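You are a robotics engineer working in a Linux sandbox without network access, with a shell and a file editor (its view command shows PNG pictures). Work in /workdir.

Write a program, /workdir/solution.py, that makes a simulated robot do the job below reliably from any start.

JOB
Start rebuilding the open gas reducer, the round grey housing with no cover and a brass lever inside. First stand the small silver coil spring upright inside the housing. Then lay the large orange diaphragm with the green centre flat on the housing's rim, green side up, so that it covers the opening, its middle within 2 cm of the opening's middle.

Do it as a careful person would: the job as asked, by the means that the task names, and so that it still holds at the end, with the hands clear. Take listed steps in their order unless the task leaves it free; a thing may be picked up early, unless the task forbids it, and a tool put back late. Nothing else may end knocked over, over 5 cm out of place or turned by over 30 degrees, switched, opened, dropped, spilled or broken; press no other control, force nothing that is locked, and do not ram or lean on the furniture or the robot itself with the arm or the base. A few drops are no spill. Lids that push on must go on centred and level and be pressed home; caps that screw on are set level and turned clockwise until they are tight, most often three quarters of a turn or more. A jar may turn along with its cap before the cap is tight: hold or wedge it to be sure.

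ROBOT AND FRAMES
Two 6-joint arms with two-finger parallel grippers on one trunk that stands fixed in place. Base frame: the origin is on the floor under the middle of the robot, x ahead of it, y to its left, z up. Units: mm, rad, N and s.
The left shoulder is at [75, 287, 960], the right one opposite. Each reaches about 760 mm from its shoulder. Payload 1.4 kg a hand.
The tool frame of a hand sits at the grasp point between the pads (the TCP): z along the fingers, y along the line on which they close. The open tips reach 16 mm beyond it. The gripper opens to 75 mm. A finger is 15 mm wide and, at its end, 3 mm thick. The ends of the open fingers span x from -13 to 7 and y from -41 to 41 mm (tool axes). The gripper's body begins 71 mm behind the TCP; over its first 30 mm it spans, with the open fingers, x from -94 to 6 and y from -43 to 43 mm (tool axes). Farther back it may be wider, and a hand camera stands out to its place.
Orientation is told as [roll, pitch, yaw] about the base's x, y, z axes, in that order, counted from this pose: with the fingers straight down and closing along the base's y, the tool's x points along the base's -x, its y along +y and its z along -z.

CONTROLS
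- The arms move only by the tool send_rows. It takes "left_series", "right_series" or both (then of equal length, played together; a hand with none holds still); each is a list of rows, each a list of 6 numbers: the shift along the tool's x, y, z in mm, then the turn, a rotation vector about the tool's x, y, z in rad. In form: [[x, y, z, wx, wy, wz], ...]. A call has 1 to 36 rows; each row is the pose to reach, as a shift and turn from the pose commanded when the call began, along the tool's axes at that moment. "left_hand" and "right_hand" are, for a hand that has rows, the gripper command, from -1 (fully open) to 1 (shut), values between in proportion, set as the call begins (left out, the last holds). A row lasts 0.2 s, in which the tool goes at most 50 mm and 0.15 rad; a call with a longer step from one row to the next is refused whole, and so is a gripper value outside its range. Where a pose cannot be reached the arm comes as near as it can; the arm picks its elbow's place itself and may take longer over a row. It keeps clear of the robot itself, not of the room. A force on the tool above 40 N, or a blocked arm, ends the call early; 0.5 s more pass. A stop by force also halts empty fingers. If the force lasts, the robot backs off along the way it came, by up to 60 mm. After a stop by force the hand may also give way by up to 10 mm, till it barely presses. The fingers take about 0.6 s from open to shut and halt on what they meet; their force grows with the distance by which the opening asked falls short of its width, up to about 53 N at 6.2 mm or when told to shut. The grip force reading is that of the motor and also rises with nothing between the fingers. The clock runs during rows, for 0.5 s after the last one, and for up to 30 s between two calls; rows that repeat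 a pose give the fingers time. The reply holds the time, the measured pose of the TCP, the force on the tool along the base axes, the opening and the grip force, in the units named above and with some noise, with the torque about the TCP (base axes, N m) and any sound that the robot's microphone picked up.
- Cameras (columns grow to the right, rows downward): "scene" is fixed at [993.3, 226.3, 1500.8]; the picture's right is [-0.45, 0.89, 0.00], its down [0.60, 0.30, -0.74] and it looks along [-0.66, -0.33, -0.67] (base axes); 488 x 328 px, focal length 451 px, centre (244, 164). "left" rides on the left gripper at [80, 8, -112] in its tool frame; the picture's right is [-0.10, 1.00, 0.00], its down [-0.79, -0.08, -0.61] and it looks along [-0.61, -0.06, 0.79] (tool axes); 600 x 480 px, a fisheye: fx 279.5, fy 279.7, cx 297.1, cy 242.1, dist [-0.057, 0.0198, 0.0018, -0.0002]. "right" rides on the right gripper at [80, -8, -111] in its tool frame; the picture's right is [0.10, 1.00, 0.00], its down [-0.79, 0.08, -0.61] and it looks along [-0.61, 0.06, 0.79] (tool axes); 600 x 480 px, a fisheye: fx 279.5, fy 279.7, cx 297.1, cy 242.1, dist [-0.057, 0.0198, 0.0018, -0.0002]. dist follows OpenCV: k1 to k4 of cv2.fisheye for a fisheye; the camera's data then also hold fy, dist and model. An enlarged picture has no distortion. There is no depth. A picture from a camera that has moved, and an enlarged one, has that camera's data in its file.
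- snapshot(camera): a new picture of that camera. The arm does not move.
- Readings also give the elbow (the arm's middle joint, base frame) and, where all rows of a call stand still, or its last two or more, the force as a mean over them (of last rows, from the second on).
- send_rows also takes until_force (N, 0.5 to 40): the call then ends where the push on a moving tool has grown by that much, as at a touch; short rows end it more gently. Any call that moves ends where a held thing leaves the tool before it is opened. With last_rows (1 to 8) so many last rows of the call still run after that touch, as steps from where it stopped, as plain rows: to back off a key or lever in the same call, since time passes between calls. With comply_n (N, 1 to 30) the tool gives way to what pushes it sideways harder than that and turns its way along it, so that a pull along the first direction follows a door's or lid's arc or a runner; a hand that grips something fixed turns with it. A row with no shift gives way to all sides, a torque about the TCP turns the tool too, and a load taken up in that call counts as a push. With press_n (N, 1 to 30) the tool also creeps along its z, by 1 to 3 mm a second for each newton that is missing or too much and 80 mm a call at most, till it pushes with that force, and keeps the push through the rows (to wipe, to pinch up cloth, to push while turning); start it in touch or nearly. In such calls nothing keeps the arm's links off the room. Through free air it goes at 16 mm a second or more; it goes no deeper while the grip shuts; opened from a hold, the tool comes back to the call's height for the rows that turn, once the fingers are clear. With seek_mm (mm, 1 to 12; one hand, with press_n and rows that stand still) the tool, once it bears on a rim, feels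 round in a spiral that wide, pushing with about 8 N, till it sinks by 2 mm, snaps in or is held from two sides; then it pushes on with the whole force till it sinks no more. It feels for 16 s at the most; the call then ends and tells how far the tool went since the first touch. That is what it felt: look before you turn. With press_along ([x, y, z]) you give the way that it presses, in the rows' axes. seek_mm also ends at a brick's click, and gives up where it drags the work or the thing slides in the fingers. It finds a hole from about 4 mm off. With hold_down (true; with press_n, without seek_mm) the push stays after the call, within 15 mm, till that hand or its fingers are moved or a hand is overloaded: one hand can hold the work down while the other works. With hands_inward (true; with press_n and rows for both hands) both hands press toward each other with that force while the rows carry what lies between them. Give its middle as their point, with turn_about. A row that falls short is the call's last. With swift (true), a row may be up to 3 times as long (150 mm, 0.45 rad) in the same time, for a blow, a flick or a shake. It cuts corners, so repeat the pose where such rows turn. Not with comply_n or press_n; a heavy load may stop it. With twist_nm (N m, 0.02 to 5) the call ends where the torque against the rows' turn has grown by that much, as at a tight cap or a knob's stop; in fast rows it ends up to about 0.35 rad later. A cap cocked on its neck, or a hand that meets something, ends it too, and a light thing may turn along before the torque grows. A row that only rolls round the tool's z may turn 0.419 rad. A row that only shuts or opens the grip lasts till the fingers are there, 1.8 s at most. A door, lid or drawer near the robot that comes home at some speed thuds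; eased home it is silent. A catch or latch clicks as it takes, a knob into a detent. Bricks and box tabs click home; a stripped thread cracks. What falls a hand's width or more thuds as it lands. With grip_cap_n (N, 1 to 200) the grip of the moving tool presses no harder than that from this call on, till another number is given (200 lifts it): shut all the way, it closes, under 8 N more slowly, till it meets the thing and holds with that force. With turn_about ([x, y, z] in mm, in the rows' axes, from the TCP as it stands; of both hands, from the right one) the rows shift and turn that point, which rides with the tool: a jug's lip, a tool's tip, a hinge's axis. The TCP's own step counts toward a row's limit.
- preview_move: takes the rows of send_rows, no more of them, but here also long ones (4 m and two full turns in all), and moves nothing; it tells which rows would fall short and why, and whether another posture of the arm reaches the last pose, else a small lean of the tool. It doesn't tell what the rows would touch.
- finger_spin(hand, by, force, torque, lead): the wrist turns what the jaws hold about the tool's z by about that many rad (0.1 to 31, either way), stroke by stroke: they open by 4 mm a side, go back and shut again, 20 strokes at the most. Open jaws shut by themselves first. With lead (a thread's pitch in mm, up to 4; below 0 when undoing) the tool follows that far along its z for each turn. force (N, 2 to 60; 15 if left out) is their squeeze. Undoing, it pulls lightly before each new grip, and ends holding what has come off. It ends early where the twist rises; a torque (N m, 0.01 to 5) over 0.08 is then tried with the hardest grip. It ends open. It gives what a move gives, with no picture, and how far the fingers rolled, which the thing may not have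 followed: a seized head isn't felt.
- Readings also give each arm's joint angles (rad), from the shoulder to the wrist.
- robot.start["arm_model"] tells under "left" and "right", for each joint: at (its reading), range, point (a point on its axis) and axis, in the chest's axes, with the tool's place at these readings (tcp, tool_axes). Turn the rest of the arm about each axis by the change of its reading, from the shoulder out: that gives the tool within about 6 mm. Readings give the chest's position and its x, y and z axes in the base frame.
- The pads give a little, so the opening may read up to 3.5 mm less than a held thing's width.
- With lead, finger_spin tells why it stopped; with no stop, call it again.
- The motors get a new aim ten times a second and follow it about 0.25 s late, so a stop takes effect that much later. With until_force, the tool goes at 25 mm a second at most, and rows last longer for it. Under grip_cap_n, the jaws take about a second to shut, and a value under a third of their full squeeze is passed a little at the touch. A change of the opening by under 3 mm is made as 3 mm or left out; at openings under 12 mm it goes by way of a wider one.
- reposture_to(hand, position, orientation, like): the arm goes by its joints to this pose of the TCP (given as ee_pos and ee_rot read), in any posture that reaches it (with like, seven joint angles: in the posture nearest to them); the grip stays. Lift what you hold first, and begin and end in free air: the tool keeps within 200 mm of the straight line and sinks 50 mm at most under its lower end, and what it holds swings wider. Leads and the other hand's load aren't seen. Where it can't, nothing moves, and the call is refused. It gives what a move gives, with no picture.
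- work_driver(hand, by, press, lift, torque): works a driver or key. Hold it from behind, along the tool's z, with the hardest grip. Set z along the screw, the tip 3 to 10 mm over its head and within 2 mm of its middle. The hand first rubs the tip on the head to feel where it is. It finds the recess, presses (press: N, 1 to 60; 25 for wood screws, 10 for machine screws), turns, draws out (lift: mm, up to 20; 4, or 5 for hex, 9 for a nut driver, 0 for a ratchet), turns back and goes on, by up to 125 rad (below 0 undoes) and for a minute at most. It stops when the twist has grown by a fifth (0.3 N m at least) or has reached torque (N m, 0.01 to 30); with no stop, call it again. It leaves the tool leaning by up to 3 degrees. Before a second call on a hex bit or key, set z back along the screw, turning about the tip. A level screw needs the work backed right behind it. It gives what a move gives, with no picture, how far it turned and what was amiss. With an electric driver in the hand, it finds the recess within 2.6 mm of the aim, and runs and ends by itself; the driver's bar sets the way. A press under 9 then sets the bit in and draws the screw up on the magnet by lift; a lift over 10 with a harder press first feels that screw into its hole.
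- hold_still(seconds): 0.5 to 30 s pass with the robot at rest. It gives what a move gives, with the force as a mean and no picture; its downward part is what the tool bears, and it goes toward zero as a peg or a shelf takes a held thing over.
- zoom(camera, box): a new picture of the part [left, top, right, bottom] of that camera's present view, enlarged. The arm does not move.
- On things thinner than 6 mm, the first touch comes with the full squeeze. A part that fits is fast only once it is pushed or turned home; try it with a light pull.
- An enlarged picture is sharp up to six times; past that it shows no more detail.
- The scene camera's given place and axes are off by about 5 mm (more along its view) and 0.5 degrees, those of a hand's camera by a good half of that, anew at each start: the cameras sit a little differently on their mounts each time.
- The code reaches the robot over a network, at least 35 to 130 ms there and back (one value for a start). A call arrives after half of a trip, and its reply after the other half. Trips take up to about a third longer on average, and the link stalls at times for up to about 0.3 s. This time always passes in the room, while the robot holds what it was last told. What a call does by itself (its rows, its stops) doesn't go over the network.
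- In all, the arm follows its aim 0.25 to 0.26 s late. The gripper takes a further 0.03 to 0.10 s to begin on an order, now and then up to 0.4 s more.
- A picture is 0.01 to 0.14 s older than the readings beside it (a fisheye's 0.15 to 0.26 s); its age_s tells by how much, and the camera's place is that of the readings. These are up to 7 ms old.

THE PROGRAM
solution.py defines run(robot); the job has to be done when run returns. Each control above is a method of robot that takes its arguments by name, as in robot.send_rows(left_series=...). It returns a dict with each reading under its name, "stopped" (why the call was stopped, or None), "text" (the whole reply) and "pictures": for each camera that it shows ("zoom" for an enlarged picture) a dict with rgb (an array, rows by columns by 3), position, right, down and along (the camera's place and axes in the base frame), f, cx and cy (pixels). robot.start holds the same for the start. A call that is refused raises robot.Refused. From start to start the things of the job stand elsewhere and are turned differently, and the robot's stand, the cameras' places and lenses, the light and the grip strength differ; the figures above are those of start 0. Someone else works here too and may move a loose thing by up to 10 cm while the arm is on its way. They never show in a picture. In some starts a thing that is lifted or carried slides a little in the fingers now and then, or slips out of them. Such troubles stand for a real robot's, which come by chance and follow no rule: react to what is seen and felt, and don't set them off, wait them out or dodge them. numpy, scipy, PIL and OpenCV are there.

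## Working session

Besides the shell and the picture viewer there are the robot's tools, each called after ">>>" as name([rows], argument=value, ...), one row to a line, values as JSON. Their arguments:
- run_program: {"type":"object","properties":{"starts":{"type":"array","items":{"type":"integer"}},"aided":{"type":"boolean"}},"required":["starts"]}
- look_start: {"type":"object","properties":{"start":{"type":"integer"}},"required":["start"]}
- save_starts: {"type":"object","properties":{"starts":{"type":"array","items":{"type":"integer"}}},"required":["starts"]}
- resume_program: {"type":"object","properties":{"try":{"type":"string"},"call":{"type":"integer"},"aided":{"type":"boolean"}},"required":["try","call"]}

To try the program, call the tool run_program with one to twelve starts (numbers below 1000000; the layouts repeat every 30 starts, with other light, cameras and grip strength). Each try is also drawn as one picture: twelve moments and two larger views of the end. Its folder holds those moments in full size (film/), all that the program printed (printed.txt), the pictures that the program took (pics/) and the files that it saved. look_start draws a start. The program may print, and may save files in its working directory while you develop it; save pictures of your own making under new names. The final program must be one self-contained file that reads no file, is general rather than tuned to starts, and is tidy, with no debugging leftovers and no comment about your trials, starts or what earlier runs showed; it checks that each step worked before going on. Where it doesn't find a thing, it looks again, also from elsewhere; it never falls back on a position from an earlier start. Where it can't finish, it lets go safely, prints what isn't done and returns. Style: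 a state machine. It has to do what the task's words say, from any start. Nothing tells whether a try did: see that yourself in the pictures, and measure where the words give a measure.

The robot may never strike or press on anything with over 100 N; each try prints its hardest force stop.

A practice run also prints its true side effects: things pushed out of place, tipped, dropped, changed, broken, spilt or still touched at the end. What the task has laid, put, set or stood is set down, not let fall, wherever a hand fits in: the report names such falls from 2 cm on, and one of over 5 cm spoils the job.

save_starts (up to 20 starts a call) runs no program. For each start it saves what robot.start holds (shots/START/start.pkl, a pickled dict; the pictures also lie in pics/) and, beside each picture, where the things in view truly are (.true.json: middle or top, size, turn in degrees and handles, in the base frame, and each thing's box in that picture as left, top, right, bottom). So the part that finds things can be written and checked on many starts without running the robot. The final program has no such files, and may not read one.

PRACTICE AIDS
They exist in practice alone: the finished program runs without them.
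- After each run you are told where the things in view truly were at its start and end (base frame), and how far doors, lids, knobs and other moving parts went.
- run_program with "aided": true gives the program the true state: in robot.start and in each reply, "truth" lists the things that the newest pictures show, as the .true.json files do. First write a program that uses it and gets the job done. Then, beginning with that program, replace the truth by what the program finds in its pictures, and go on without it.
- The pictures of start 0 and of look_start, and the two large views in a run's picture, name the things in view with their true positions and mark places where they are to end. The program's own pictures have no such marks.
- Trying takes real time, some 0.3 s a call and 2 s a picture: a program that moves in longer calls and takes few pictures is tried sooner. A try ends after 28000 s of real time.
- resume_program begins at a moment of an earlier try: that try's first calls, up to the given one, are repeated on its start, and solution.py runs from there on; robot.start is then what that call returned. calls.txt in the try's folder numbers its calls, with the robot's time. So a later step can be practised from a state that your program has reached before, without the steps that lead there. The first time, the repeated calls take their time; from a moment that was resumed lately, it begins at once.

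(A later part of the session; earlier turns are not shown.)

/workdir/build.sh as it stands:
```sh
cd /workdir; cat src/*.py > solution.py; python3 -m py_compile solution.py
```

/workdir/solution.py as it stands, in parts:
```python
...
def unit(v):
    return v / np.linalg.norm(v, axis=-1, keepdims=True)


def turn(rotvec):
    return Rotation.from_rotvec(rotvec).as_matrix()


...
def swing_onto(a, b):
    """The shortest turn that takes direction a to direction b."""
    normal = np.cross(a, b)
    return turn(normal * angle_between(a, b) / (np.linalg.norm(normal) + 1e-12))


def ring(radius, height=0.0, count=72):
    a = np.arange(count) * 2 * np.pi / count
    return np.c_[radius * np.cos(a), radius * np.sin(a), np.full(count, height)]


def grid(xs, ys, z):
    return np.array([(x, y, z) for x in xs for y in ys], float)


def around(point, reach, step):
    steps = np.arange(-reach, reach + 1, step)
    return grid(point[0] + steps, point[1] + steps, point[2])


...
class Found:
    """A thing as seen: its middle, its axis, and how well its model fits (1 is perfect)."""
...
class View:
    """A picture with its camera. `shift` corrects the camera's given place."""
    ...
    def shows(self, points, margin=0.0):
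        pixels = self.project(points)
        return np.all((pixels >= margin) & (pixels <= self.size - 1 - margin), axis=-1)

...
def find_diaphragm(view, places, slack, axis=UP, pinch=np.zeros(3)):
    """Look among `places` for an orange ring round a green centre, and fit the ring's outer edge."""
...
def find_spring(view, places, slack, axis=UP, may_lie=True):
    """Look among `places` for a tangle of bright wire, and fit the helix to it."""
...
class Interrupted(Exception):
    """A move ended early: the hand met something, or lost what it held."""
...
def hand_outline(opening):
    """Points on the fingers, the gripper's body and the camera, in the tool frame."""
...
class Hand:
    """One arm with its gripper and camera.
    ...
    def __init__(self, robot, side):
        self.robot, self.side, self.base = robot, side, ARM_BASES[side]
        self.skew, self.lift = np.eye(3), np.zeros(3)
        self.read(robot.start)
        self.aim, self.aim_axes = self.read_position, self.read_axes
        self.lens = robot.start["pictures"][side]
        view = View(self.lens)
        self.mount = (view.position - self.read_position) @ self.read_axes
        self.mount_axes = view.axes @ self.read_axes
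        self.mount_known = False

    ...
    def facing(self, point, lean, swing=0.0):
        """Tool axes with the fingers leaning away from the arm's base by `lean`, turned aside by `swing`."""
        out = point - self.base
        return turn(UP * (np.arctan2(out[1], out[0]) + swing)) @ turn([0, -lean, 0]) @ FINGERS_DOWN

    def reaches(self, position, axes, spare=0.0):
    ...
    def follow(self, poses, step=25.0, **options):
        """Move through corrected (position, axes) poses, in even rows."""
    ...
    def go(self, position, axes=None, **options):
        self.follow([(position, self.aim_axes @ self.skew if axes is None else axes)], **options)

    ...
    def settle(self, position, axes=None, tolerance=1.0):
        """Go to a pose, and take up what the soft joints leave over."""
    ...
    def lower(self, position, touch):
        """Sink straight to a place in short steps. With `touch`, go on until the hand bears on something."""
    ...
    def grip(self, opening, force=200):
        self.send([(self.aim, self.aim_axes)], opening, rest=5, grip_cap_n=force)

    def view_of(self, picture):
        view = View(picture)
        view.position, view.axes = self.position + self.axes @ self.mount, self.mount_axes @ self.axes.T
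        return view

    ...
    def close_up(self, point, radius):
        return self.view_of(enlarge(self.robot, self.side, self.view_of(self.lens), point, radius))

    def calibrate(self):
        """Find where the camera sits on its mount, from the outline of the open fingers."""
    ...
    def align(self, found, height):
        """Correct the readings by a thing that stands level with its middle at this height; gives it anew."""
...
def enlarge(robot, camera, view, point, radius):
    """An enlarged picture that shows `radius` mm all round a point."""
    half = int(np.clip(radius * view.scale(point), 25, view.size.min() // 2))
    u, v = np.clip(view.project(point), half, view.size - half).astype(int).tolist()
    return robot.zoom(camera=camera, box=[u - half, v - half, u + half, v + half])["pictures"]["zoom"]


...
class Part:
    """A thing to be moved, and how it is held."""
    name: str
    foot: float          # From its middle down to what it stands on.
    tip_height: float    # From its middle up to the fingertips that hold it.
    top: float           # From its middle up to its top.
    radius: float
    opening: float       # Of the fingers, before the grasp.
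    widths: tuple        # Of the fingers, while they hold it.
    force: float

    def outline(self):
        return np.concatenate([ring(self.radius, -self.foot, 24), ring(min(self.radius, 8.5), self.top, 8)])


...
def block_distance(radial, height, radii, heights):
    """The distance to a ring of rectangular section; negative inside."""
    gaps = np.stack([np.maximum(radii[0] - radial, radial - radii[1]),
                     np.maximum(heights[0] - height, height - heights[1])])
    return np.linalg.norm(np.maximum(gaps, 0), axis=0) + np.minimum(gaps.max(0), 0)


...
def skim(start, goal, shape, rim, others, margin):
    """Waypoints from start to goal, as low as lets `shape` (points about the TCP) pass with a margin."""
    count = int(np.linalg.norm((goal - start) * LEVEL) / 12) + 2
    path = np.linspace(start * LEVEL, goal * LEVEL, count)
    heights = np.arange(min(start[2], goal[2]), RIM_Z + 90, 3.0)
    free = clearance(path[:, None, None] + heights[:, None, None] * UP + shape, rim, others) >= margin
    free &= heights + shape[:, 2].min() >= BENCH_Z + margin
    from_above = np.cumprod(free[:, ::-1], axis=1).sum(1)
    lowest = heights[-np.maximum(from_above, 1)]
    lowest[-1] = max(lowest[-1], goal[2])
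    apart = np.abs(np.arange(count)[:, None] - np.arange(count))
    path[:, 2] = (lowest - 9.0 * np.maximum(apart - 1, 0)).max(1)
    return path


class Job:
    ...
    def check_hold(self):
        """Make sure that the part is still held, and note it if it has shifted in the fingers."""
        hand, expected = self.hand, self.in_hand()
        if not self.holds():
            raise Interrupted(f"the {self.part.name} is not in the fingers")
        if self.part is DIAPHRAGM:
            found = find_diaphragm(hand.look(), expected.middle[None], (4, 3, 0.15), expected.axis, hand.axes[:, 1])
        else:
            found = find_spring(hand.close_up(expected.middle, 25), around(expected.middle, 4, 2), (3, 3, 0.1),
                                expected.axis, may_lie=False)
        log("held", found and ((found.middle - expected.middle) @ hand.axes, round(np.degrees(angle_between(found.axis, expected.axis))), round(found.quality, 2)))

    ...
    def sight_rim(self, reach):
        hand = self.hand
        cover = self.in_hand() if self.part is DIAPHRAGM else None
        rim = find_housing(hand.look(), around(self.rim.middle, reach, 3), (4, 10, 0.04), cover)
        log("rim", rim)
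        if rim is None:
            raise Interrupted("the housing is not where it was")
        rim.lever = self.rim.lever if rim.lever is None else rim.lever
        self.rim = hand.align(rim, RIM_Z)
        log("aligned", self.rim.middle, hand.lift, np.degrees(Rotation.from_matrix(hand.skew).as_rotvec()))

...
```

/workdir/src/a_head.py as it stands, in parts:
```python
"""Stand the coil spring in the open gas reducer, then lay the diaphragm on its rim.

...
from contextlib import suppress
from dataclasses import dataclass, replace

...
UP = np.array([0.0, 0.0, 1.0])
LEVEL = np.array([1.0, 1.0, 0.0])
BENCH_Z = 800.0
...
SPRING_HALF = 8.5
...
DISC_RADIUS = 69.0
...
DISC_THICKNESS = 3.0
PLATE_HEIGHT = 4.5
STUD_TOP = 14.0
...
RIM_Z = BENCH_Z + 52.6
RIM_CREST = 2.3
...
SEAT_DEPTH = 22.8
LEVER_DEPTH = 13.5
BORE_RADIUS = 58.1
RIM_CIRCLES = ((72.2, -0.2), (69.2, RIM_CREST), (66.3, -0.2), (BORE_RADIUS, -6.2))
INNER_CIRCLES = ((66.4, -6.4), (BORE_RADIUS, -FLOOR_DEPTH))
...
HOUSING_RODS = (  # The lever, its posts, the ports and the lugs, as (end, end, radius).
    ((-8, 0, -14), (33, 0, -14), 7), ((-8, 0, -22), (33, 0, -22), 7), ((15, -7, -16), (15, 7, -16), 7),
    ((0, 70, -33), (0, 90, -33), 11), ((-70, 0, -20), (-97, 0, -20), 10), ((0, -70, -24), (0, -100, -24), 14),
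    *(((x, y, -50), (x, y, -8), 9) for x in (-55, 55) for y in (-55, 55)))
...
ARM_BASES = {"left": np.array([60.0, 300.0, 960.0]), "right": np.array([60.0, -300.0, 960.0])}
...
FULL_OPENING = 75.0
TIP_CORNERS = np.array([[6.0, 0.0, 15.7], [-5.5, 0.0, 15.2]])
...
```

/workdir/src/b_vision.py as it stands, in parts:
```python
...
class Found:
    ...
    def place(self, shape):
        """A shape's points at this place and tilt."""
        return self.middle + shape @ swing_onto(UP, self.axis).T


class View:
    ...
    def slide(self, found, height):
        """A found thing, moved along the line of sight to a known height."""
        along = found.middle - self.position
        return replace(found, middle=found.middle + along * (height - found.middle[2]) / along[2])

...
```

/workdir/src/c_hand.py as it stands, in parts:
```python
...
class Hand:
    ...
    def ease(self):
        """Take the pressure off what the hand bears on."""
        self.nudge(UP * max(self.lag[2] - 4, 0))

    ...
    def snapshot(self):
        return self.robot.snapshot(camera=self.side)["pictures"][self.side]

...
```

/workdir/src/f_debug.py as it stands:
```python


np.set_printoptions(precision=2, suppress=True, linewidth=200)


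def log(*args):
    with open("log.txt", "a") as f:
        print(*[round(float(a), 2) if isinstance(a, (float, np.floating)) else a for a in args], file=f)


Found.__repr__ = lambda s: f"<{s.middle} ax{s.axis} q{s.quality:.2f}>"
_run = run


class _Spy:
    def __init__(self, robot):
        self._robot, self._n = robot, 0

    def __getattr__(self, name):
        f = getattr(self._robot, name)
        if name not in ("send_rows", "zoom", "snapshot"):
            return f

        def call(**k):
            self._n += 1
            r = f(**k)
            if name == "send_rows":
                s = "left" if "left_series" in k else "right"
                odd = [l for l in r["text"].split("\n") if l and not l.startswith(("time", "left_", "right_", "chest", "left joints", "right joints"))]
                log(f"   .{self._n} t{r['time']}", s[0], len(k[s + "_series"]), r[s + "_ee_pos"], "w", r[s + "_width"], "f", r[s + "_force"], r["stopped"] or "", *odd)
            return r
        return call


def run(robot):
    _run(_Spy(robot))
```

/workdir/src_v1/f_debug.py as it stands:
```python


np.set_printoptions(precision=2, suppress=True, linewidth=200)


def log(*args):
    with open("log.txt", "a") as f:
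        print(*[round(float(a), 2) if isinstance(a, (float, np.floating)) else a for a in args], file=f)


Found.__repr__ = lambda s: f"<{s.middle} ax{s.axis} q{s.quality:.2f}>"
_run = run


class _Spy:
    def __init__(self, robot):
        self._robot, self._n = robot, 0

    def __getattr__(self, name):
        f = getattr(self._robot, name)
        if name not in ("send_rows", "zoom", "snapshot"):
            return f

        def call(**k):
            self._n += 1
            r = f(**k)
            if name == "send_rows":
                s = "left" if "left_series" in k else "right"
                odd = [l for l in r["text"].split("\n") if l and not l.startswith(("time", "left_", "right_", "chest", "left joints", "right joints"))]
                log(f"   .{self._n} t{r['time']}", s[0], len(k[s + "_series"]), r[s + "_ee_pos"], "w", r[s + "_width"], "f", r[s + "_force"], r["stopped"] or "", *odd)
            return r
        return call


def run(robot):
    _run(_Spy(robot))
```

```bash
cd /workdir; cat > src/d_plan.py <<'E'


@dataclass(frozen=True)
class Part:
    """A thing to be moved, and how it is held."""
    name: str
    foot: float          # From its middle down to what it stands on.
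    top: float           # From its middle up to its top.
    radius: float
    seat: float          # The height of what it is to stand on in the end.
    tip_height: float    # From its middle up to the fingertips that hold it.
    opening: float       # Of the fingers, before the grasp.
    widths: tuple        # Of the fingers, while they hold it.
    force: float

    def outline(self):
        return np.concatenate([ring(self.radius, -self.foot, 24), ring(SPRING_HALF, self.top, 8)])


SPRING = Part("spring", SPRING_HALF, SPRING_HALF, SPRING_HALF, RIM_Z - SEAT_DEPTH, -4.5, 32.0, (11.0, 21.0), 20.0)
DIAPHRAGM = Part("diaphragm", DISC_THICKNESS, STUD_TOP, DISC_RADIUS, RIM_Z + RIM_CREST, PLATE_HEIGHT, 28.0,
                 (2.5, 14.0), 20.0)
LEANS = np.radians(np.arange(10, 47, 3))
INWARD_LEANS = np.radians(np.arange(-29, 10, 6))
SWINGS = np.radians(np.arange(-90, 91, 15))
STEEP_LEAN = np.radians(33)


@dataclass
class Move:
    """How a part is taken, and where it goes: to a spot on the bench or, without one, to the housing."""
    cost: float
    hand: Hand
    lean: float
    swing: float
    spot: np.ndarray = None
    spot_axes: np.ndarray = None


def block_distance(radial, height, radii, heights):
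    """The distance to a ring of rectangular section; negative inside."""
    gaps = np.stack([np.maximum(radii[0] - radial, radial - radii[1]),
                     np.maximum(heights[0] - height, height - heights[1])])
    return np.linalg.norm(np.maximum(gaps, 0), axis=0) + np.minimum(gaps.max(0), 0)


def tipped_over(part, found):
    return part is SPRING and found.tilt > np.radians(22)


def approach_line(part, found):
    """The direction from which the fingers come to a part."""
    return found.axis if part is DIAPHRAGM else UP


def grasp_pose(hand, part, found, lean, swing):
    """The TCP's place and axes for a grasp. The more the fingers lean, the nearer their corner they nip."""
    up = approach_line(part, found)
    axes = swing_onto(UP, up) @ hand.facing(found.middle, lean, swing)
    nip = axes @ [9 * lean - 1.8, 0, 15]
    height = part.tip_height - 2 * tipped_over(part, found) - (TIP_CORNERS @ axes.T @ up).min()
    return found.middle - nip + up * (nip @ up + height), axes


def least_lean(hand, part, middle):
    """The least lean with which a hand can hold an upright part at a place and raise it from there."""
    for lean in LEANS:
        position, axes = grasp_pose(hand, part, Found(middle, UP), lean, 0.0)
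        if hand.reaches(position + 30 * UP, axes):
            return lean
    return np.inf


def seating_cost(lean):
    """A steep lean brings the camera low, where it sees little of the housing."""
    return lean + 4 * max(lean - STEEP_LEAN, 0)


class Room:
    """What is known of the work place, and the plans that follow from it."""

    def __init__(self):
        self.rim = None
        self.seen = {SPRING: None, DIAPHRAGM: None}
        self.free_strip = None

    def note_free_strip(self):
        """The bench is known to be there, and bare, over the stretch in which the things first lay."""
        middles = np.array([found.middle[:2] for found in (self.seen[SPRING], self.seen[DIAPHRAGM], self.rim)])
        self.free_strip = ((middles - [[0, 60], [25, 130], [45, 130]]).min(0),
                           (middles + [[10, 60], [DISC_RADIUS, 130], [DISC_RADIUS, 130]]).max(0))

    def off_centre(self, points):
        """How far points lie from the housing's axis."""
        if self.rim is None:
            return np.full(points.shape[:-1], np.inf)
        return np.linalg.norm((points - self.rim.middle) * LEVEL, axis=-1)

    def rest_height(self, part, points):
        """The height of a part's middle where it rests level at these points."""
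        return part.foot + np.where(self.off_centre(points) < RIM_RADIUS, part.seat, BENCH_Z)

    def leaning_tilt(self, points):
        """The tilt of the diaphragm where it has to lean against the housing, with its middle at these points."""
        return np.interp(self.off_centre(points), (RIM_RADIUS, 100, 141), np.radians((51, 32, 23)), 0, 0)

    def diaphragm_axes(self, place):
        if not 60 < self.off_centre(place) < 175:
            return [UP]
        tilt = max(self.leaning_tilt(place), np.radians(20))
        return [UP, np.cos(tilt) * UP + np.sin(tilt) * unit((place - self.rim.middle) * LEVEL)]

    def places(self, part, points, view):
        """Where a part's middle would be at these points, for those that are in sight."""
        heights = self.rest_height(part, points)
        if part is DIAPHRAGM:
            heights = heights + DISC_RADIUS * np.sin(self.leaning_tilt(points))
        places = points * LEVEL + heights[:, None] * UP
        if part is SPRING:
            to_eye = view.position - places
            at_rim = places + to_eye * ((RIM_Z - heights) / to_eye[:, 2])[:, None]
            places = places[(self.off_centre(at_rim) < RIM_RADIUS) == (self.off_centre(places) < RIM_RADIUS)]
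        return places[view.shows(places, 2)]

    def clearance(self, points, part):
        """The least distance from the points to the housing, its fittings and the part other than this one."""
        local = (points - self.rim.middle) @ np.c_[self.rim.lever, np.cross(UP, self.rim.lever), UP]
        radial = np.linalg.norm(local[..., :2], axis=-1)
        gaps = [block_distance(radial, local[..., 2], (BORE_RADIUS, RIM_RADIUS), (-60, RIM_CREST))]
        for a, b, radius in HOUSING_RODS:
            rod = np.subtract(b, a)
            share = np.clip((local - a) @ rod / (rod @ rod), 0, 1)
            gaps.append(np.linalg.norm(local - a - share[..., None] * rod, axis=-1) - radius)
        for other, found in self.seen.items():
            if other is not part and found is not None:
                height = (points - found.middle) @ found.axis
                radial = np.linalg.norm(points - found.middle - height[..., None] * found.axis, axis=-1)
                gaps.append(block_distance(radial, height, (-99, other.radius), (-other.foot, PLATE_HEIGHT)))
                gaps.append(block_distance(radial, height, (-99, SPRING_HALF), (-other.foot, other.top)))
        return np.min(gaps, axis=0).min(-1)

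    def crowding(self, part, position, axes):
        """A cost for an open hand that comes near things, or that hangs over the back of the bench."""
        points = position + hand_outline(part.opening) @ axes.T
        overhang = points[:, 0].max() - max(self.free_strip[1][0], position[0] + 30)
        return (0.1 * max(12 - self.clearance(points, part), 0) + 0.01 * max(overhang, 0)
                + max(BENCH_Z - points[:, 2].min(), 0))

    def spots(self, part, near):
        """Free places on the bench for a part, the nearest first."""
        low, high = self.free_strip
        spots = grid(np.arange(low[0] + 10, max(high[0] - part.radius - 5, low[0] + 11), 15),
                     np.arange(low[1], high[1], 15), BENCH_Z + part.foot)
        room = self.clearance(spots[:, None] + part.outline(), part)
        spots = spots[(room > (25 if part is DIAPHRAGM else 40)) & (self.off_centre(spots) > 100)]
        return spots[np.argsort(np.linalg.norm(spots - near, axis=1))]

    def grasps(self, hand, part, leans, swings):
        """For each lean, the best grasp within reach."""
        found = self.seen[part]
        for lean in leans:
            moves = []
            for swing in swings:
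                position, axes = grasp_pose(hand, part, found, lean, swing)
                if hand.reaches(position + 30 * UP, axes) and hand.reaches(position, axes):
                    moves.append(Move(0.2 * abs(swing) + self.crowding(part, position, axes), hand, lean, swing))
            if moves:
                yield min(moves, key=lambda move: move.cost)

    def bringing_moves(self, hand, hands, part):
        """Ways to bring an upright part to the housing: straight, or to a spot from which a hand takes it on."""
        start = self.seen[part].middle
        at_housing = {one: least_lean(one, part, self.rim.middle + part.foot * UP) for one in hands}
        relays = []
        for spot in self.spots(part, start)[::2]:
            leans = {one: least_lean(one, part, spot) for one in hands}
            onward = min(seating_cost(max(leans[one], at_housing[one])) for one in hands)
            relays.append((onward + 0.0007 * np.linalg.norm(spot - start), leans[hand], spot))
        for move in self.grasps(hand, part, LEANS, SWINGS):
            if move.lean >= at_housing[hand]:
                yield replace(move, cost=move.cost + seating_cost(move.lean))
            options = [(cost, spot) for cost, lean, spot in relays if lean <= move.lean and np.isfinite(cost)]
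            if options:
                cost, spot = min(options, key=lambda option: option[0])
                yield replace(move, cost=move.cost + cost + 0.3 + 0.3 * move.lean, spot=spot,
                              spot_axes=hand.facing(spot, move.lean))

    def righting_moves(self, hand):
        """Ways to take a lying spring across its coils and to stand it up, or else to lay it where that works."""
        found = self.seen[SPRING]
        out = found.middle - hand.base
        swing = (np.arctan2(found.axis[1], found.axis[0]) - np.arctan2(out[1], out[0]) + np.pi / 2) % np.pi - np.pi / 2
        swings = [swing] + [swing - np.pi * np.sign(swing)] * int(abs(swing) > 1.2)
        for move in self.grasps(hand, SPRING, np.r_[INWARD_LEANS, LEANS], swings):
            _, axes = grasp_pose(hand, SPRING, found, move.lean, move.swing)
            leans = (INWARD_LEANS[0], *LEANS)
            tilts = [np.arccos(min(abs(hand.facing(found.middle, lean)[2] @ (found.axis @ axes)), 1)) for lean in leans]
            if min(tilts) < np.radians(24):
                pose = self.bench_pose(hand, SPRING, found.middle, [leans[np.argmin(tilts)]], SWINGS[::2])
                cost = min(tilts)
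            else:
                pose = self.bench_pose(hand, SPRING, found.middle, [move.lean, LEANS[-1]], [0.0])
                cost = 1.2 + 0.3 * abs(move.lean - LEANS[0])
            if pose is not None:
                yield replace(move, cost=move.cost + cost, spot=pose[0], spot_axes=pose[1])

    def bench_pose(self, hand, part, near, leans, swings):
        """The nearest free spot that a hand reaches, uncrowded, with all these leans; and its axes for the first."""
        for spot in self.spots(part, near):
            for swing in sorted(swings, key=abs):
                poses = [grasp_pose(hand, part, Found(spot, UP), lean, swing) for lean in leans]
                if all(hand.reaches(position + 40 * UP, axes) and self.crowding(part, position, axes) < 0.1
                       for position, axes in poses):
                    return spot, poses[0][1]
        return None

    def best_move(self, hands, part, busy_hand):
        moves = []
        for hand in hands:
            lying = tipped_over(part, self.seen[part])
            moves += self.righting_moves(hand) if lying else self.bringing_moves(hand, hands, part)
        return min(moves, key=lambda move: move.cost - 0.1 * (move.hand is busy_hand), default=None)

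    def spring_seat(self, hand, held, lean):
        """The place on the housing's floor, from its middle, that leaves the spring and the fingers most room."""
        out = unit((self.rim.middle - hand.base) * LEVEL)
        options = []
        for offset in np.concatenate([ring(radius, SPRING.foot - SEAT_DEPTH, 24) for radius in (25, 30)]):
            spot = self.rim.middle + offset
            for swing in (-0.3, 0.0, 0.3):
                axes = hand.facing(spot, lean, swing)
                position = spot - axes @ held.middle
                points = np.concatenate([position + hand_outline(28) @ axes.T, spot + SPRING.outline()])
                cost = (-min(self.clearance(points, SPRING), 13) + 3 * abs(swing) + 0.2 * max(-5 - offset @ out, 0)
                        + 0.02 * abs(offset @ out) + 8 * (not hand.reaches(position + 45 * UP, axes)))
                options.append((cost, offset, swing))
        return min(options, key=lambda option: option[0])[1:]

    def skim(self, start, goal, shape, part):
        """Waypoints from start to goal, as low as lets `shape` (points about the TCP) pass with a margin."""
        count = int(np.linalg.norm((goal - start) * LEVEL) / 12) + 6
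        path = np.linspace(start * LEVEL, goal * LEVEL, count)
        heights = np.arange(min(start[2], goal[2]), RIM_Z + 130, 4.0)
        free = np.array([self.clearance(point + heights[:, None, None] * UP + shape, part) >= 17 for point in path])
        free &= heights + shape[:, 2].min() >= BENCH_Z + 12
        lowest = heights[-np.maximum(np.cumprod(free[:, ::-1], axis=1).sum(1), 1)]
        lowest[-1] = max(lowest[-1], goal[2])
        apart = np.linalg.norm(path[:, None] - path, axis=-1)
        path[:, 2] = (lowest - 0.75 * np.maximum(apart - 12, 0)).max(1)
        return path
E
sed -i 's/^BORE_RADIUS = 58.1/RIM_RADIUS = 72.2\nBORE_RADIUS = 58.1/; s/RIM_CIRCLES = ((72.2, -0.2)/RIM_CIRCLES = ((RIM_RADIUS, -0.2)/' src/a_head.py
cat > src/e_job.py <<'E'


class Job:
    """The state machine. Each state is a method that gives the next one, or None to end."""

    def __init__(self, robot):
        self.robot = robot
        self.hands = [Hand(robot, side) for side in ARM_BASES]
        self.hand = self.hands[0]
        self.room = Room()
        self.to_do = [SPRING, DIAPHRAGM]
        self.last_place = np.array([450.0, -80.0, BENCH_Z])
        self.move = None
        self.held = None            # The part in the tool's frame, while it is held.
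        self.goal = None            # Where its middle is to be set down.
        self.seated = False         # Whether it was last let go in the housing or on it.
        self.putting_back = False
        self.moves_left, self.troubles_left, self.corrections_left = 24, 12, 0

    def run(self):
        state = self.survey
        while state is not None:
            log("STATE", state.__name__, self.part.name, self.hand.side)
            try:
                state = state()
            except Interrupted as trouble:
                print(f"Trouble in {state.__name__}: {trouble}")
                log(f"TROUBLE {trouble}")
                self.troubles_left -= 1
                state = self.recover if self.troubles_left > 0 else None
        self.finish()

    # States

    def survey(self):
        """With the hands out of the way, find the things with the scene camera."""
        for hand in self.hands:
            self.park(hand)
            if not hand.mount_known:
                hand.calibrate()
        scene = View(self.robot.snapshot(camera="scene")["pictures"]["scene"])
        self.room.seen[self.part] = None
        self.scan(scene, lambda point, radius: View(enlarge(self.robot, "scene", scene, point, radius)), 1500, 115)
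        return self.plan if self.all_found() else self.scout

    def scout(self):
        """Look for what is still missing with the hands' cameras, from several places."""
        targets = [self.last_place] + [np.array([480.0, y, BENCH_Z]) for y in (-280, -100, 80, 260)]
        for target in targets + ([self.room.rim.middle] if self.room.rim else []):
            self.use(min(self.hands, key=lambda hand: np.linalg.norm(target - hand.base)))
            out = (target - self.hand.base) * LEVEL
            lookout = self.hand.base + unit(out) * np.clip(np.linalg.norm(out) - 60, 280, 440) - 10 * UP
            self.hand.go(lookout, self.hand.facing(lookout, 0.1), step=35.0, opening=FULL_OPENING, rest=2)
            self.scan(self.hand.view_of(self.hand.snapshot()), self.hand.close_up, 380, 70)
            if self.all_found():
                return self.plan
        print("Not all of the things are to be seen.")
        return None

    def plan(self):
        """Tick off a part that is in its place, and choose the next move."""
        if self.room.free_strip is None:
            self.room.note_free_strip()
        if self.seated and self.in_place():
            self.to_do.pop(0)
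            self.seated = False
            if not self.to_do:
                return None
        self.last_place = self.found.middle
        self.moves_left -= 1
        self.move = self.room.best_move(self.hands, self.part, self.hand) if self.moves_left > 0 else None
        log("plan", self.move and (self.move.hand.side, self.move.cost, np.degrees([self.move.lean, self.move.swing]), self.move.spot))
        if self.move is None:
            print(f"No way is left to move the {self.part.name}.")
            return None
        self.use(self.move.hand)
        return self.approach

    def approach(self):
        """Hover by the part and find it, and what stands near it, with the hand's camera."""
        hand, expected = self.hand, self.found
        position, axes = self.grasp_pose()
        height = self.hover_height()
        hover = position * LEVEL - 25 * unit((position - hand.base) * LEVEL) + height * UP
        rise = hand.position * LEVEL + max(hand.position[2], height) * UP
        hand.follow([(rise, hand.axes), (hover, axes)], step=35.0, opening=self.part.opening, rest=2)
        self.sight_neighbours()
        if not self.sight(150):
            return self.survey
        move = self.room.best_move(self.hands, self.part, hand)
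        if move is None or move.hand is not hand or np.linalg.norm(self.found.middle - expected.middle) > 35:
            return self.plan
        self.move = move
        log("move", (self.move.hand.side, self.move.cost, np.degrees([self.move.lean, self.move.swing]), self.move.spot))
        position, axes = self.grasp_pose()
        hand.go(position * LEVEL + height * UP, axes)
        return self.close_in

    def close_in(self):
        """Come down over the part, looking again at each stage."""
        for gap in (38, 20):
            expected = self.found
            position, axes = self.grasp_pose()
            self.hand.settle(position + gap * approach_line(self.part, expected), axes, 3.0)
            if not self.sight(20) or not self.unchanged(expected, 14):
                return self.plan
        return self.grasp

    def grasp(self):
        """Bring the fingers round the part, check that they are, shut them and lift."""
        hand, part, expected = self.hand, self.part, self.found
        position, _ = self.grasp_pose()
        hand.lower(position, part is DIAPHRAGM, approach_line(part, expected))
        log("down", hand.position - position)
        if self.sight(10, correct=False) and not self.unchanged(expected, 7):
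            return self.plan
        self.hold(self.found)
        self.held.middle[1] = 0
        self.seated = False
        hand.grip(0, part.force)
        hand.go(hand.position + 18 * UP, step=5.0, rest=2)
        if DEBUG: hand.close_up(hand.position + hand.axes @ [0, 0, 12], 25)
        self.check_hold()
        return self.carry

    def carry(self):
        """Bring the part above its spot on the bench or above the housing, as low as is safe."""
        hand, part, move = self.hand, self.part, self.move
        if move.spot is None:
            self.goal, axes = self.seat_pose(*self.choose_seat())
            above = self.goal * LEVEL + (RIM_Z + 20 + part.foot) * UP
        else:
            self.goal, axes = move.spot, self.levelled(move.spot_axes)
            above = self.goal + 15 * UP
        twist = Rotation.from_matrix(hand.axes.T @ axes).as_rotvec()
        body = np.concatenate([hand_outline(hand.opening), self.held.place(part.outline())])
        shape = np.concatenate([body @ (hand.axes @ turn(twist * share)).T for share in (0, 0.5, 1)])
        path = self.room.skim(hand.position, above - axes @ self.held.middle, shape, part)
        hand.follow([(point + 4 * UP, hand.axes @ turn(twist * share))
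                     for point, share in zip(path, np.linspace(0, 1, len(path)))], step=18.0, rest=2)
        self.corrections_left = 3
        return self.line_up if move.spot is None else self.set_down

    def line_up(self):
        """Bring the part right above its seat, by what the camera shows of the housing."""
        self.sight_seat(27)
        seat = self.choose_seat()
        for _ in range(4):
            self.goal, axes = self.seat_pose(*seat)
            above = self.goal * LEVEL + (RIM_Z + RIM_CREST + 8 + self.part.foot) * UP
            self.hand.settle(above - axes @ self.held.middle, axes, 1.5)
            self.sight_seat(6)
            self.goal = self.rim_middle + seat[0]
            log("line up", self.goal - self.in_hand().middle, np.degrees(self.in_hand().tilt))
            if self.lined_up(3.0, 2.5):
                break
        return self.set_down

    def set_down(self):
        """Lower the part until it bears. The diaphragm is raised again if it has come down off centre or aslant."""
        hand = self.hand
        self.check_grip()
        target = self.goal - hand.axes @ self.held.middle
        hand.lower(target, touch=True)
        log("touch", hand.position - target)
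        hand.ease()
        if self.part is DIAPHRAGM and self.move.spot is None and self.corrections_left:
            self.corrections_left -= 1
            self.sight_seat(6)
            self.goal = self.rim_middle + (RIM_CREST + DISC_THICKNESS) * UP
            log("seated", self.goal - self.in_hand().middle, np.degrees(self.in_hand().tilt))
            if not self.lined_up(4.0, 4.0):
                hand.go(hand.position + 12 * UP, step=5.0, rest=2)
                return self.line_up
        return self.let_go

    def let_go(self):
        """Open, draw back, and look at how the part stands."""
        self.check_grip()
        self.room.seen[self.part] = Found(self.goal, UP)
        self.seated = self.move.spot is None
        self.release()
        if self.seated and self.part is DIAPHRAGM:
            return self.survey
        return self.plan if self.sight(20) or self.sight(150) else self.survey

    def recover(self):
        """After a trouble: put what is still held on a free spot, let go, and start afresh."""
        hand = self.hand
        if self.held is not None:
            self.last_place = self.in_hand().middle
            if self.holds() and not self.putting_back:
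                self.putting_back = True
                pose = self.room.bench_pose(hand, self.part, self.found.middle, [self.move.lean], [0.0])
                if pose is not None:
                    self.move = replace(self.move, spot=pose[0], spot_axes=pose[1])
                    hand.go(hand.position + 15 * UP, step=5.0)
                    return self.carry
        self.put_down()
        return self.survey

    def finish(self):
        """Let go safely, clear the hands, and tell what is not done."""
        with suppress(Interrupted):
            if self.held is not None:
                self.put_down()
        for hand in self.hands:
            with suppress(Interrupted):
                self.park(hand)
        for part in self.to_do:
            print(f"Not done: the {part.name} is not in its place.")
        if not self.to_do:
            print("Done: the spring stands in the housing and the diaphragm lies on its rim.")

    # What is known

    @property
    def part(self):
        return self.to_do[0]

    @property
    def found(self):
        return self.room.seen[self.part]

    @property
    def rim_middle(self):
        return self.room.rim.middle

    def all_found(self):
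        return self.room.rim is not None and all(self.room.seen[part] for part in self.to_do)

    def in_place(self):
        off, tilt = self.room.off_centre(self.found.middle), np.degrees(self.found.tilt)
        log("IN PLACE?", self.part.name, self.found.middle - self.rim_middle, tilt)
        return off < 45 and tilt < 12 if self.part is SPRING else off < 8 and tilt < 3.5

    def unchanged(self, expected, tolerance):
        """Whether the part is seen where and as it was expected."""
        turned = np.arccos(min(abs(self.found.axis @ expected.axis), 1))
        return np.linalg.norm((self.found.middle - expected.middle) * LEVEL) < tolerance and turned < 0.35

    def lined_up(self, tolerance, degrees):
        part = self.in_hand()
        level = self.part is SPRING or part.tilt < np.radians(degrees)
        return level and np.linalg.norm((part.middle - self.goal) * LEVEL) < tolerance

    def grasp_pose(self):
        return grasp_pose(self.hand, self.part, self.found, self.move.lean, self.move.swing)

    def hover_height(self):
        return max(RIM_Z, self.found.place(self.part.outline())[:, 2].max()) + 45

    def choose_seat(self):
        """Where the part is to go, from the middle of the rim, and the hand's swing for it."""
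        if self.part is SPRING:
            return self.room.spring_seat(self.hand, self.held, self.move.lean)
        return (RIM_CREST + DISC_THICKNESS) * UP, 0.0

    def seat_pose(self, offset, swing):
        goal = self.rim_middle + offset
        return goal, self.levelled(self.hand.facing(goal, self.move.lean, swing))

    def levelled(self, axes):
        """Tool axes near the given ones with which a held diaphragm is level."""
        return swing_onto(axes @ self.held.axis, UP) @ axes if self.part is DIAPHRAGM else axes

    def hold(self, found):
        hand = self.hand
        self.held = Found((found.middle - hand.position) @ hand.axes, found.axis @ hand.axes)

    def in_hand(self):
        hand = self.hand
        return Found(hand.position + hand.axes @ self.held.middle, hand.axes @ self.held.axis)

    def holds(self):
        return self.part.widths[0] < self.hand.opening < self.part.widths[1]

    # Looking

    def scan(self, view, close_up, sight_range, tile):
        """Look over the bench in one view, enlarging where needed, for the housing and the parts to be moved."""
        room = self.room
        bench = grid(np.arange(280, 700, 3), np.arange(-480, 481, 3), BENCH_Z)
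        bench = bench[np.linalg.norm(bench - view.position, axis=1) < sight_range]
        slack = (4, 10, 0.03 if view.dist is None else 0.08)
        diaphragm = find_diaphragm(view, room.places(DIAPHRAGM, bench[::5], view), (5, 15, 0.08), room.diaphragm_axes)
        rims = bench * LEVEL + RIM_Z * UP
        rims = rims[view.shows(rims, 10)]
        rough = [room.rim] if room.rim is not None and view.shows(self.rim_middle, 10) else []
        for rim in chain(rough, (find_housing(view, rims, slack, diaphragm) for _ in rims[:1])):
            if rim is None:
                continue
            near = close_up(rim.middle, 150)
            cover = diaphragm and find_diaphragm(near, diaphragm.middle[None], (4, 8, 0.05), lambda _: [diaphragm.axis])
            rim = find_housing(near, around(rim.middle, 15, 3), (3, 5, slack[2] / 2), cover or diaphragm)
            log("scan rim", rim, "cover", cover)
            if rim is not None:
                self.note_rim(replace(near.slide(rim, RIM_Z), axis=UP))
                diaphragm = cover or diaphragm
                break
        if diaphragm is not None:
            room.seen[DIAPHRAGM] = self.grounded(DIAPHRAGM, diaphragm, view)
        log("scan dia", diaphragm, room.seen[DIAPHRAGM])
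        unseen = room.places(SPRING, bench, view)
        while self.part is SPRING and self.found is None and len(unseen):
            point = unseen[np.argmin(np.linalg.norm(unseen - self.last_place, axis=1))]
            near = close_up(point, tile)
            spring = find_spring(near, unseen, (3, 4, 0.03))
            log("scan spring", spring)
            room.seen[SPRING] = spring and self.grounded(SPRING, spring, near)
            unseen = unseen[~near.shows(unseen, 25) & (np.linalg.norm(unseen - point, axis=1) > tile / 3)]

    def grounded(self, part, found, view):
        """A part seen from afar, at the height that it must have unless it leans."""
        if part is DIAPHRAGM and found.tilt > np.radians(10):
            return found
        return view.slide(found, self.room.rest_height(part, found.middle))

    def note_rim(self, rim):
        if rim.lever is None and self.room.rim is not None:
            rim.lever = self.room.rim.lever
        if rim.lever is not None:
            self.room.rim = rim

    def sight(self, reach, correct=True):
        """Look for the part with the hand's camera, near where it is expected. Tells whether it was seen."""
        hand, room, part, expected = self.hand, self.room, self.part, self.found
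        wide = reach > 40
        if wide or part is DIAPHRAGM:
            view = hand.view_of(hand.snapshot())
        else:
            view = hand.close_up(expected.middle, 20 + reach / 2)
        places = around(expected.middle, reach, 2 if part is SPRING else 5)
        places = room.places(part, places, view) if wide else places
        slack = (6, 15, 0.1) if wide else (3, 6, 0.06)
        if part is SPRING:
            found = find_spring(view, places, slack)
        else:
            found = find_diaphragm(view, places, slack, room.diaphragm_axes if wide else lambda _: [expected.axis])
        log("sight", reach, found)
        if found is None:
            return False
        height = room.rest_height(part, found.middle)
        on_bench = room.off_centre(found.middle) > RIM_RADIUS + part.radius - 10
        if correct and (part is SPRING or on_bench) and found.tilt < np.radians(15 if part is SPRING else 11):
            found = hand.align(found, height)
        elif correct and part is SPRING and found.tilt > np.radians(75):
            found = hand.align(found, height, level=False)
        room.seen[part] = found
        log("   ->", found.middle, "moved", found.middle - expected.middle, "lift", hand.lift[2], np.degrees(Rotation.from_matrix(hand.skew).as_rotvec()))
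        return True

    def sight_neighbours(self):
        """Find anew what stands so near the part that the hand might touch it."""
        hand, room = self.hand, self.room
        diaphragm, picture = room.seen[DIAPHRAGM], hand.snapshot()
        if np.linalg.norm(diaphragm.middle - self.found.middle) < 150:
            diaphragm = find_diaphragm(hand.view_of(picture), around(diaphragm.middle, 40, 5), (6, 15, 0.1),
                                       lambda _: [diaphragm.axis]) or diaphragm
            if self.part is SPRING:
                room.seen[DIAPHRAGM] = diaphragm
        if room.off_centre(self.found.middle) < RIM_RADIUS + self.part.radius + 45:
            rim = self.find_rim(hand.view_of(picture), 27, diaphragm)
            if rim is not None and rim.quality > 0.33:
                self.note_rim(hand.align(rim, RIM_Z))

    def find_rim(self, view, reach, diaphragm):
        wide = reach > 10
        places = np.concatenate([around(self.rim_middle + rise * UP, reach, 3) for rise in (-6, 0, 6, 12)[:4 * wide] or (0,)])
        rim = find_housing(view, places, (4, 8, 0.05) if wide else (2.5, 4, 0.02), diaphragm, 4 if wide else 1)
        log("rim", rim)
        return rim

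    def check_grip(self):
        if not self.holds():
            raise Interrupted(f"the {self.part.name} is not in the fingers")

    def check_hold(self, view=None):
        """Make sure that the part is still held, and see how the diaphragm hangs in the fingers."""
        hand = self.hand
        self.check_grip()
        if self.part is SPRING:
            return self.room.seen[DIAPHRAGM]
        expected = self.in_hand()
        found = find_diaphragm(view or hand.view_of(hand.snapshot()), expected.middle[None], (4, 4, 0.12),
                               lambda _: [expected.axis], hand.axes[:, 1])
        if found is None:
            raise Interrupted("the diaphragm is not seen in the fingers")
        self.hold(found)
        log("held", self.held.middle, self.held.axis, "q", found.quality, "squash", np.linalg.norm(found.squash))
        return found

    def sight_seat(self, reach):
        """Look at the housing past the held part, and correct the hand by it."""
        view = self.hand.view_of(self.hand.snapshot())
        diaphragm = self.check_hold(view)
        rim = self.find_rim(view, reach, diaphragm) or self.find_rim(view, 45, diaphragm)
        if rim is None:
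            raise Interrupted("the housing is not where it was")
        self.note_rim(self.hand.align(rim, RIM_Z))
        log("   ->", self.rim_middle, "lift", self.hand.lift[2], np.degrees(Rotation.from_matrix(self.hand.skew).as_rotvec()))

    # Moving

    def park(self, hand):
        spot = hand.base + [240, 30 * np.sign(hand.base[1]), 50]
        if np.linalg.norm(hand.position - spot) > 40:
            rise = hand.position * LEVEL + max(hand.position[2], RIM_Z + 55) * UP
            hand.follow([(rise, hand.axes)], step=15.0, rest=0)
            hand.go(spot, hand.facing(spot, 0.1), step=40.0, opening=FULL_OPENING, rest=2)

    def use(self, hand):
        if hand is not self.hand:
            self.park(self.hand)
            self.hand = hand

    def release(self):
        hand = self.hand
        self.held, self.putting_back = None, False
        hand.grip(min(hand.opening + 12, FULL_OPENING))
        hand.go(hand.position + 48 * UP, step=8.0, rest=2)

    def put_down(self):
        """Lower what is held onto whatever is under it, and let go."""
        hand = self.hand
        if self.held is not None and self.holds():
            with suppress(Interrupted):
                hand.lower(hand.position + (BENCH_Z + self.part.foot - self.in_hand().middle[2]) * UP, touch=True)
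        self.release()


def run(robot):
    Job(robot).run()
E
sed -i 's/^from dataclasses import dataclass, replace/&\nfrom itertools import chain/' src/a_head.py
sed -i 's/^_run = run/DEBUG = True\n_run = run/' src/f_debug.py
sh build.sh; python3 -m pyflakes solution.py 2>/dev/null | head; grep -n "placed(" src/*.py
```

```text
(no output)
```

>>> run_program(starts=[0,1,2])

```text
start 0: the program ran to its end; ended at 146 s after 113 calls; force stops 0; side effects: none; picture: runs/011_start0/film.png
truly, at the start (base frame, mm): idle spring middle [479.0, -53.0, 808.0], turned -96.0 degrees; reducer two top [494.0, 130.0, 830.0], turned 89.0 degrees; orange diaphragm middle [523.0, -190.0, 808.0], turned -47.0 degrees; open reducer rim top [494.0, 130.0, 854.0], turned 124.0 degrees; reducer valve lever middle [494.0, 118.0, 840.0], turned to -0.0 degrees (shut 0.0, open 14.0); flat gas reducer middle [488.0, 146.0, 827.0], turned 89.0 degrees
truly, at the end (base frame, mm): idle spring middle [481.0, 26.0, 808.0], turned -96.0 degrees; reducer two top [494.0, 130.0, 830.0], turned 89.0 degrees; orange diaphragm middle [523.0, -190.0, 808.0], turned -47.0 degrees; open reducer rim top [494.0, 130.0, 854.0], turned 124.0 degrees; reducer valve lever middle [494.0, 118.0, 840.0], turned to -0.0 degrees (shut 0.0, open 14.0); flat gas reducer middle [488.0, 146.0, 827.0], turned 89.0 degrees; floral cloth middle [818.0, 78.0, 804.0], its own corners [[634.0, 284.0, 801.0], [649.0, -130.0, 801.0], [993.0, -130.0, 801.0], [977.0, 294.0, 801.0]], 84% lying open; thread tape spool middle [695.0, -240.0, 813.0], turned -80.0 degrees; teal solenoid coil middle [695.0, -352.0, 825.0], turned -125.0 degrees; hex key middle [675.0, -481.0, 807.0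], turned -88.0 degrees; black knurled idle screw middle [757.0, -281.0, 912.0], turned 168.0 degrees; cotton waste wad middle [722.0, 408.0, 820.0]
truly, parts that move: reducer valve lever turns from 0 (shut) to 14 (open) degrees: -0 at the start, -0 to -0 on the way, -0 at the end
Trouble in plan: a move was refused: row 1 steps farther than a row can; nothing moved
Trouble in survey: a move was refused: row 1 steps farther than a row can; nothing moved
Trouble in survey: a move was refused: row 1 steps farther than a row can; nothing moved
Trouble in survey: a move was refused: row 1 steps farther than a row can; nothing moved
Trouble in survey: a move was refused: row 1 steps farther than a row can; nothing moved
Trouble in recover: the arm fell short
Trouble in survey: a move was refused: row 1 steps farther than a row can; nothing moved
Trouble in survey: a move was refused: row 1 steps farther than a row can; nothing moved
Trouble in survey: a move was refused: row 1 steps farther than a row can; nothing moved
Trouble in survey: a move was refused: row 1 steps farther than a row can; nothing moved
Trouble in survey: a move was refused: row 1 steps farther than a row can; nothing moved
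Trouble in survey: a move was refused: row 1 steps farther than a row can; nothing moved
Not done: the spring is not in its place.
Not done: the diaphragm is not in its place.

start 1: the program ran to its end; ended at 121 s after 95 calls; force stops 0; side effects: none; picture: runs/011_start1/film.png
truly, at the start (base frame, mm): idle spring middle [428.0, -165.0, 808.0], turned -172.0 degrees; reducer two top [467.0, 130.0, 830.0], turned -101.0 degrees; orange diaphragm middle [532.0, -175.0, 808.0], turned -92.0 degrees; open reducer rim top [467.0, 130.0, 854.0], turned -66.0 degrees; reducer valve lever middle [469.0, 142.0, 840.0], turned to -0.0 degrees (shut 0.0, open 14.0); flat gas reducer middle [470.0, 113.0, 827.0], turned -101.0 degrees
truly, at the end (base frame, mm): idle spring middle [501.0, 120.0, 838.0], turned -143.0 degrees; reducer two top [467.0, 130.0, 830.0], turned -101.0 degrees; orange diaphragm middle [470.0, 134.0, 863.0], turned -56.0 degrees; open reducer rim top [467.0, 130.0, 854.0], turned -66.0 degrees; reducer valve lever middle [469.0, 142.0, 840.0], turned to -0.0 degrees (shut 0.0, open 14.0); flat gas reducer middle [470.0, 113.0, 827.0], turned -101.0 degrees
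truly, parts that move: reducer valve lever turns from 0 (shut) to 14 (open) degrees: -0 at the start, -0 to -0 on the way, -0 at the end
Done: the spring stands in the housing and the diaphragm lies on its rim.

start 2: the program ran to its end; ended at 628 s after 480 calls; force stops 0; side effects: big diaphragm doesn't lie flat; picture: runs/011_start2/film.png
truly, at the start (base frame, mm): idle spring middle [429.0, -171.0, 808.0], turned -8.0 degrees; reducer two top [506.0, 214.0, 830.0], turned -11.0 degrees; orange diaphragm middle [522.0, -61.0, 808.0], turned 77.0 degrees; open reducer rim top [506.0, 214.0, 854.0], turned 24.0 degrees; reducer valve lever middle [494.0, 216.0, 840.0], turned to -0.0 degrees (shut 0.0, open 14.0); flat gas reducer middle [523.0, 217.0, 827.0], turned -11.0 degrees; hex key middle [675.0, -481.0, 807.0], turned -88.0 degrees
truly, at the end (base frame, mm): reducer two top [506.0, 214.0, 830.0], turned -11.0 degrees; orange diaphragm middle [518.0, 217.0, 865.0], turned 82.0 degrees; open reducer rim top [506.0, 214.0, 854.0], turned 24.0 degrees; flat gas reducer middle [523.0, 217.0, 827.0], turned -11.0 degrees; teal solenoid coil middle [695.0, -352.0, 825.0], turned -125.0 degrees; hex key middle [675.0, -481.0, 807.0], turned -88.0 degrees
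truly, parts that move: reducer valve lever turns from 0 (shut) to 14 (open) degrees: -0 at the start, -0 to -0 on the way, -0 at the end; probe rod slides from -85 (shut) to 0 (open) mm: -0 at the start, -0 to -0 on the way, -0 at the end
Trouble in set_down: nothing to touch where it was expected
Trouble in carry: the arm fell short
Trouble in carry: stopped in row 6 (left hand): the held thing left the tool; the commanded pose is now the measured one
Trouble in line_up: the diaphragm is not seen in the fingers
Trouble in carry: stopped in row 23 (left hand): the held thing left the tool; the commanded pose is now the measured one
Trouble in line_up: the diaphragm is not seen in the fingers
Trouble in grasp: stopped in row 9 (left hand): the held thing left the tool; the commanded pose is now the measured one
Trouble in line_up: the diaphragm is not seen in the fingers
Trouble in carry: stopped in row 8 (left hand): the held thing left the tool; the commanded pose is now the measured one
Trouble in grasp: stopped in row 9 (left hand): the held thing left the tool; the commanded pose is now the measured one
Trouble in carry: stopped in row 7 (left hand): the held thing left the tool; the commanded pose is now the measured one
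Trouble in line_up: the diaphragm is not seen in the fingers
Not done: the diaphragm is not in its place.
```

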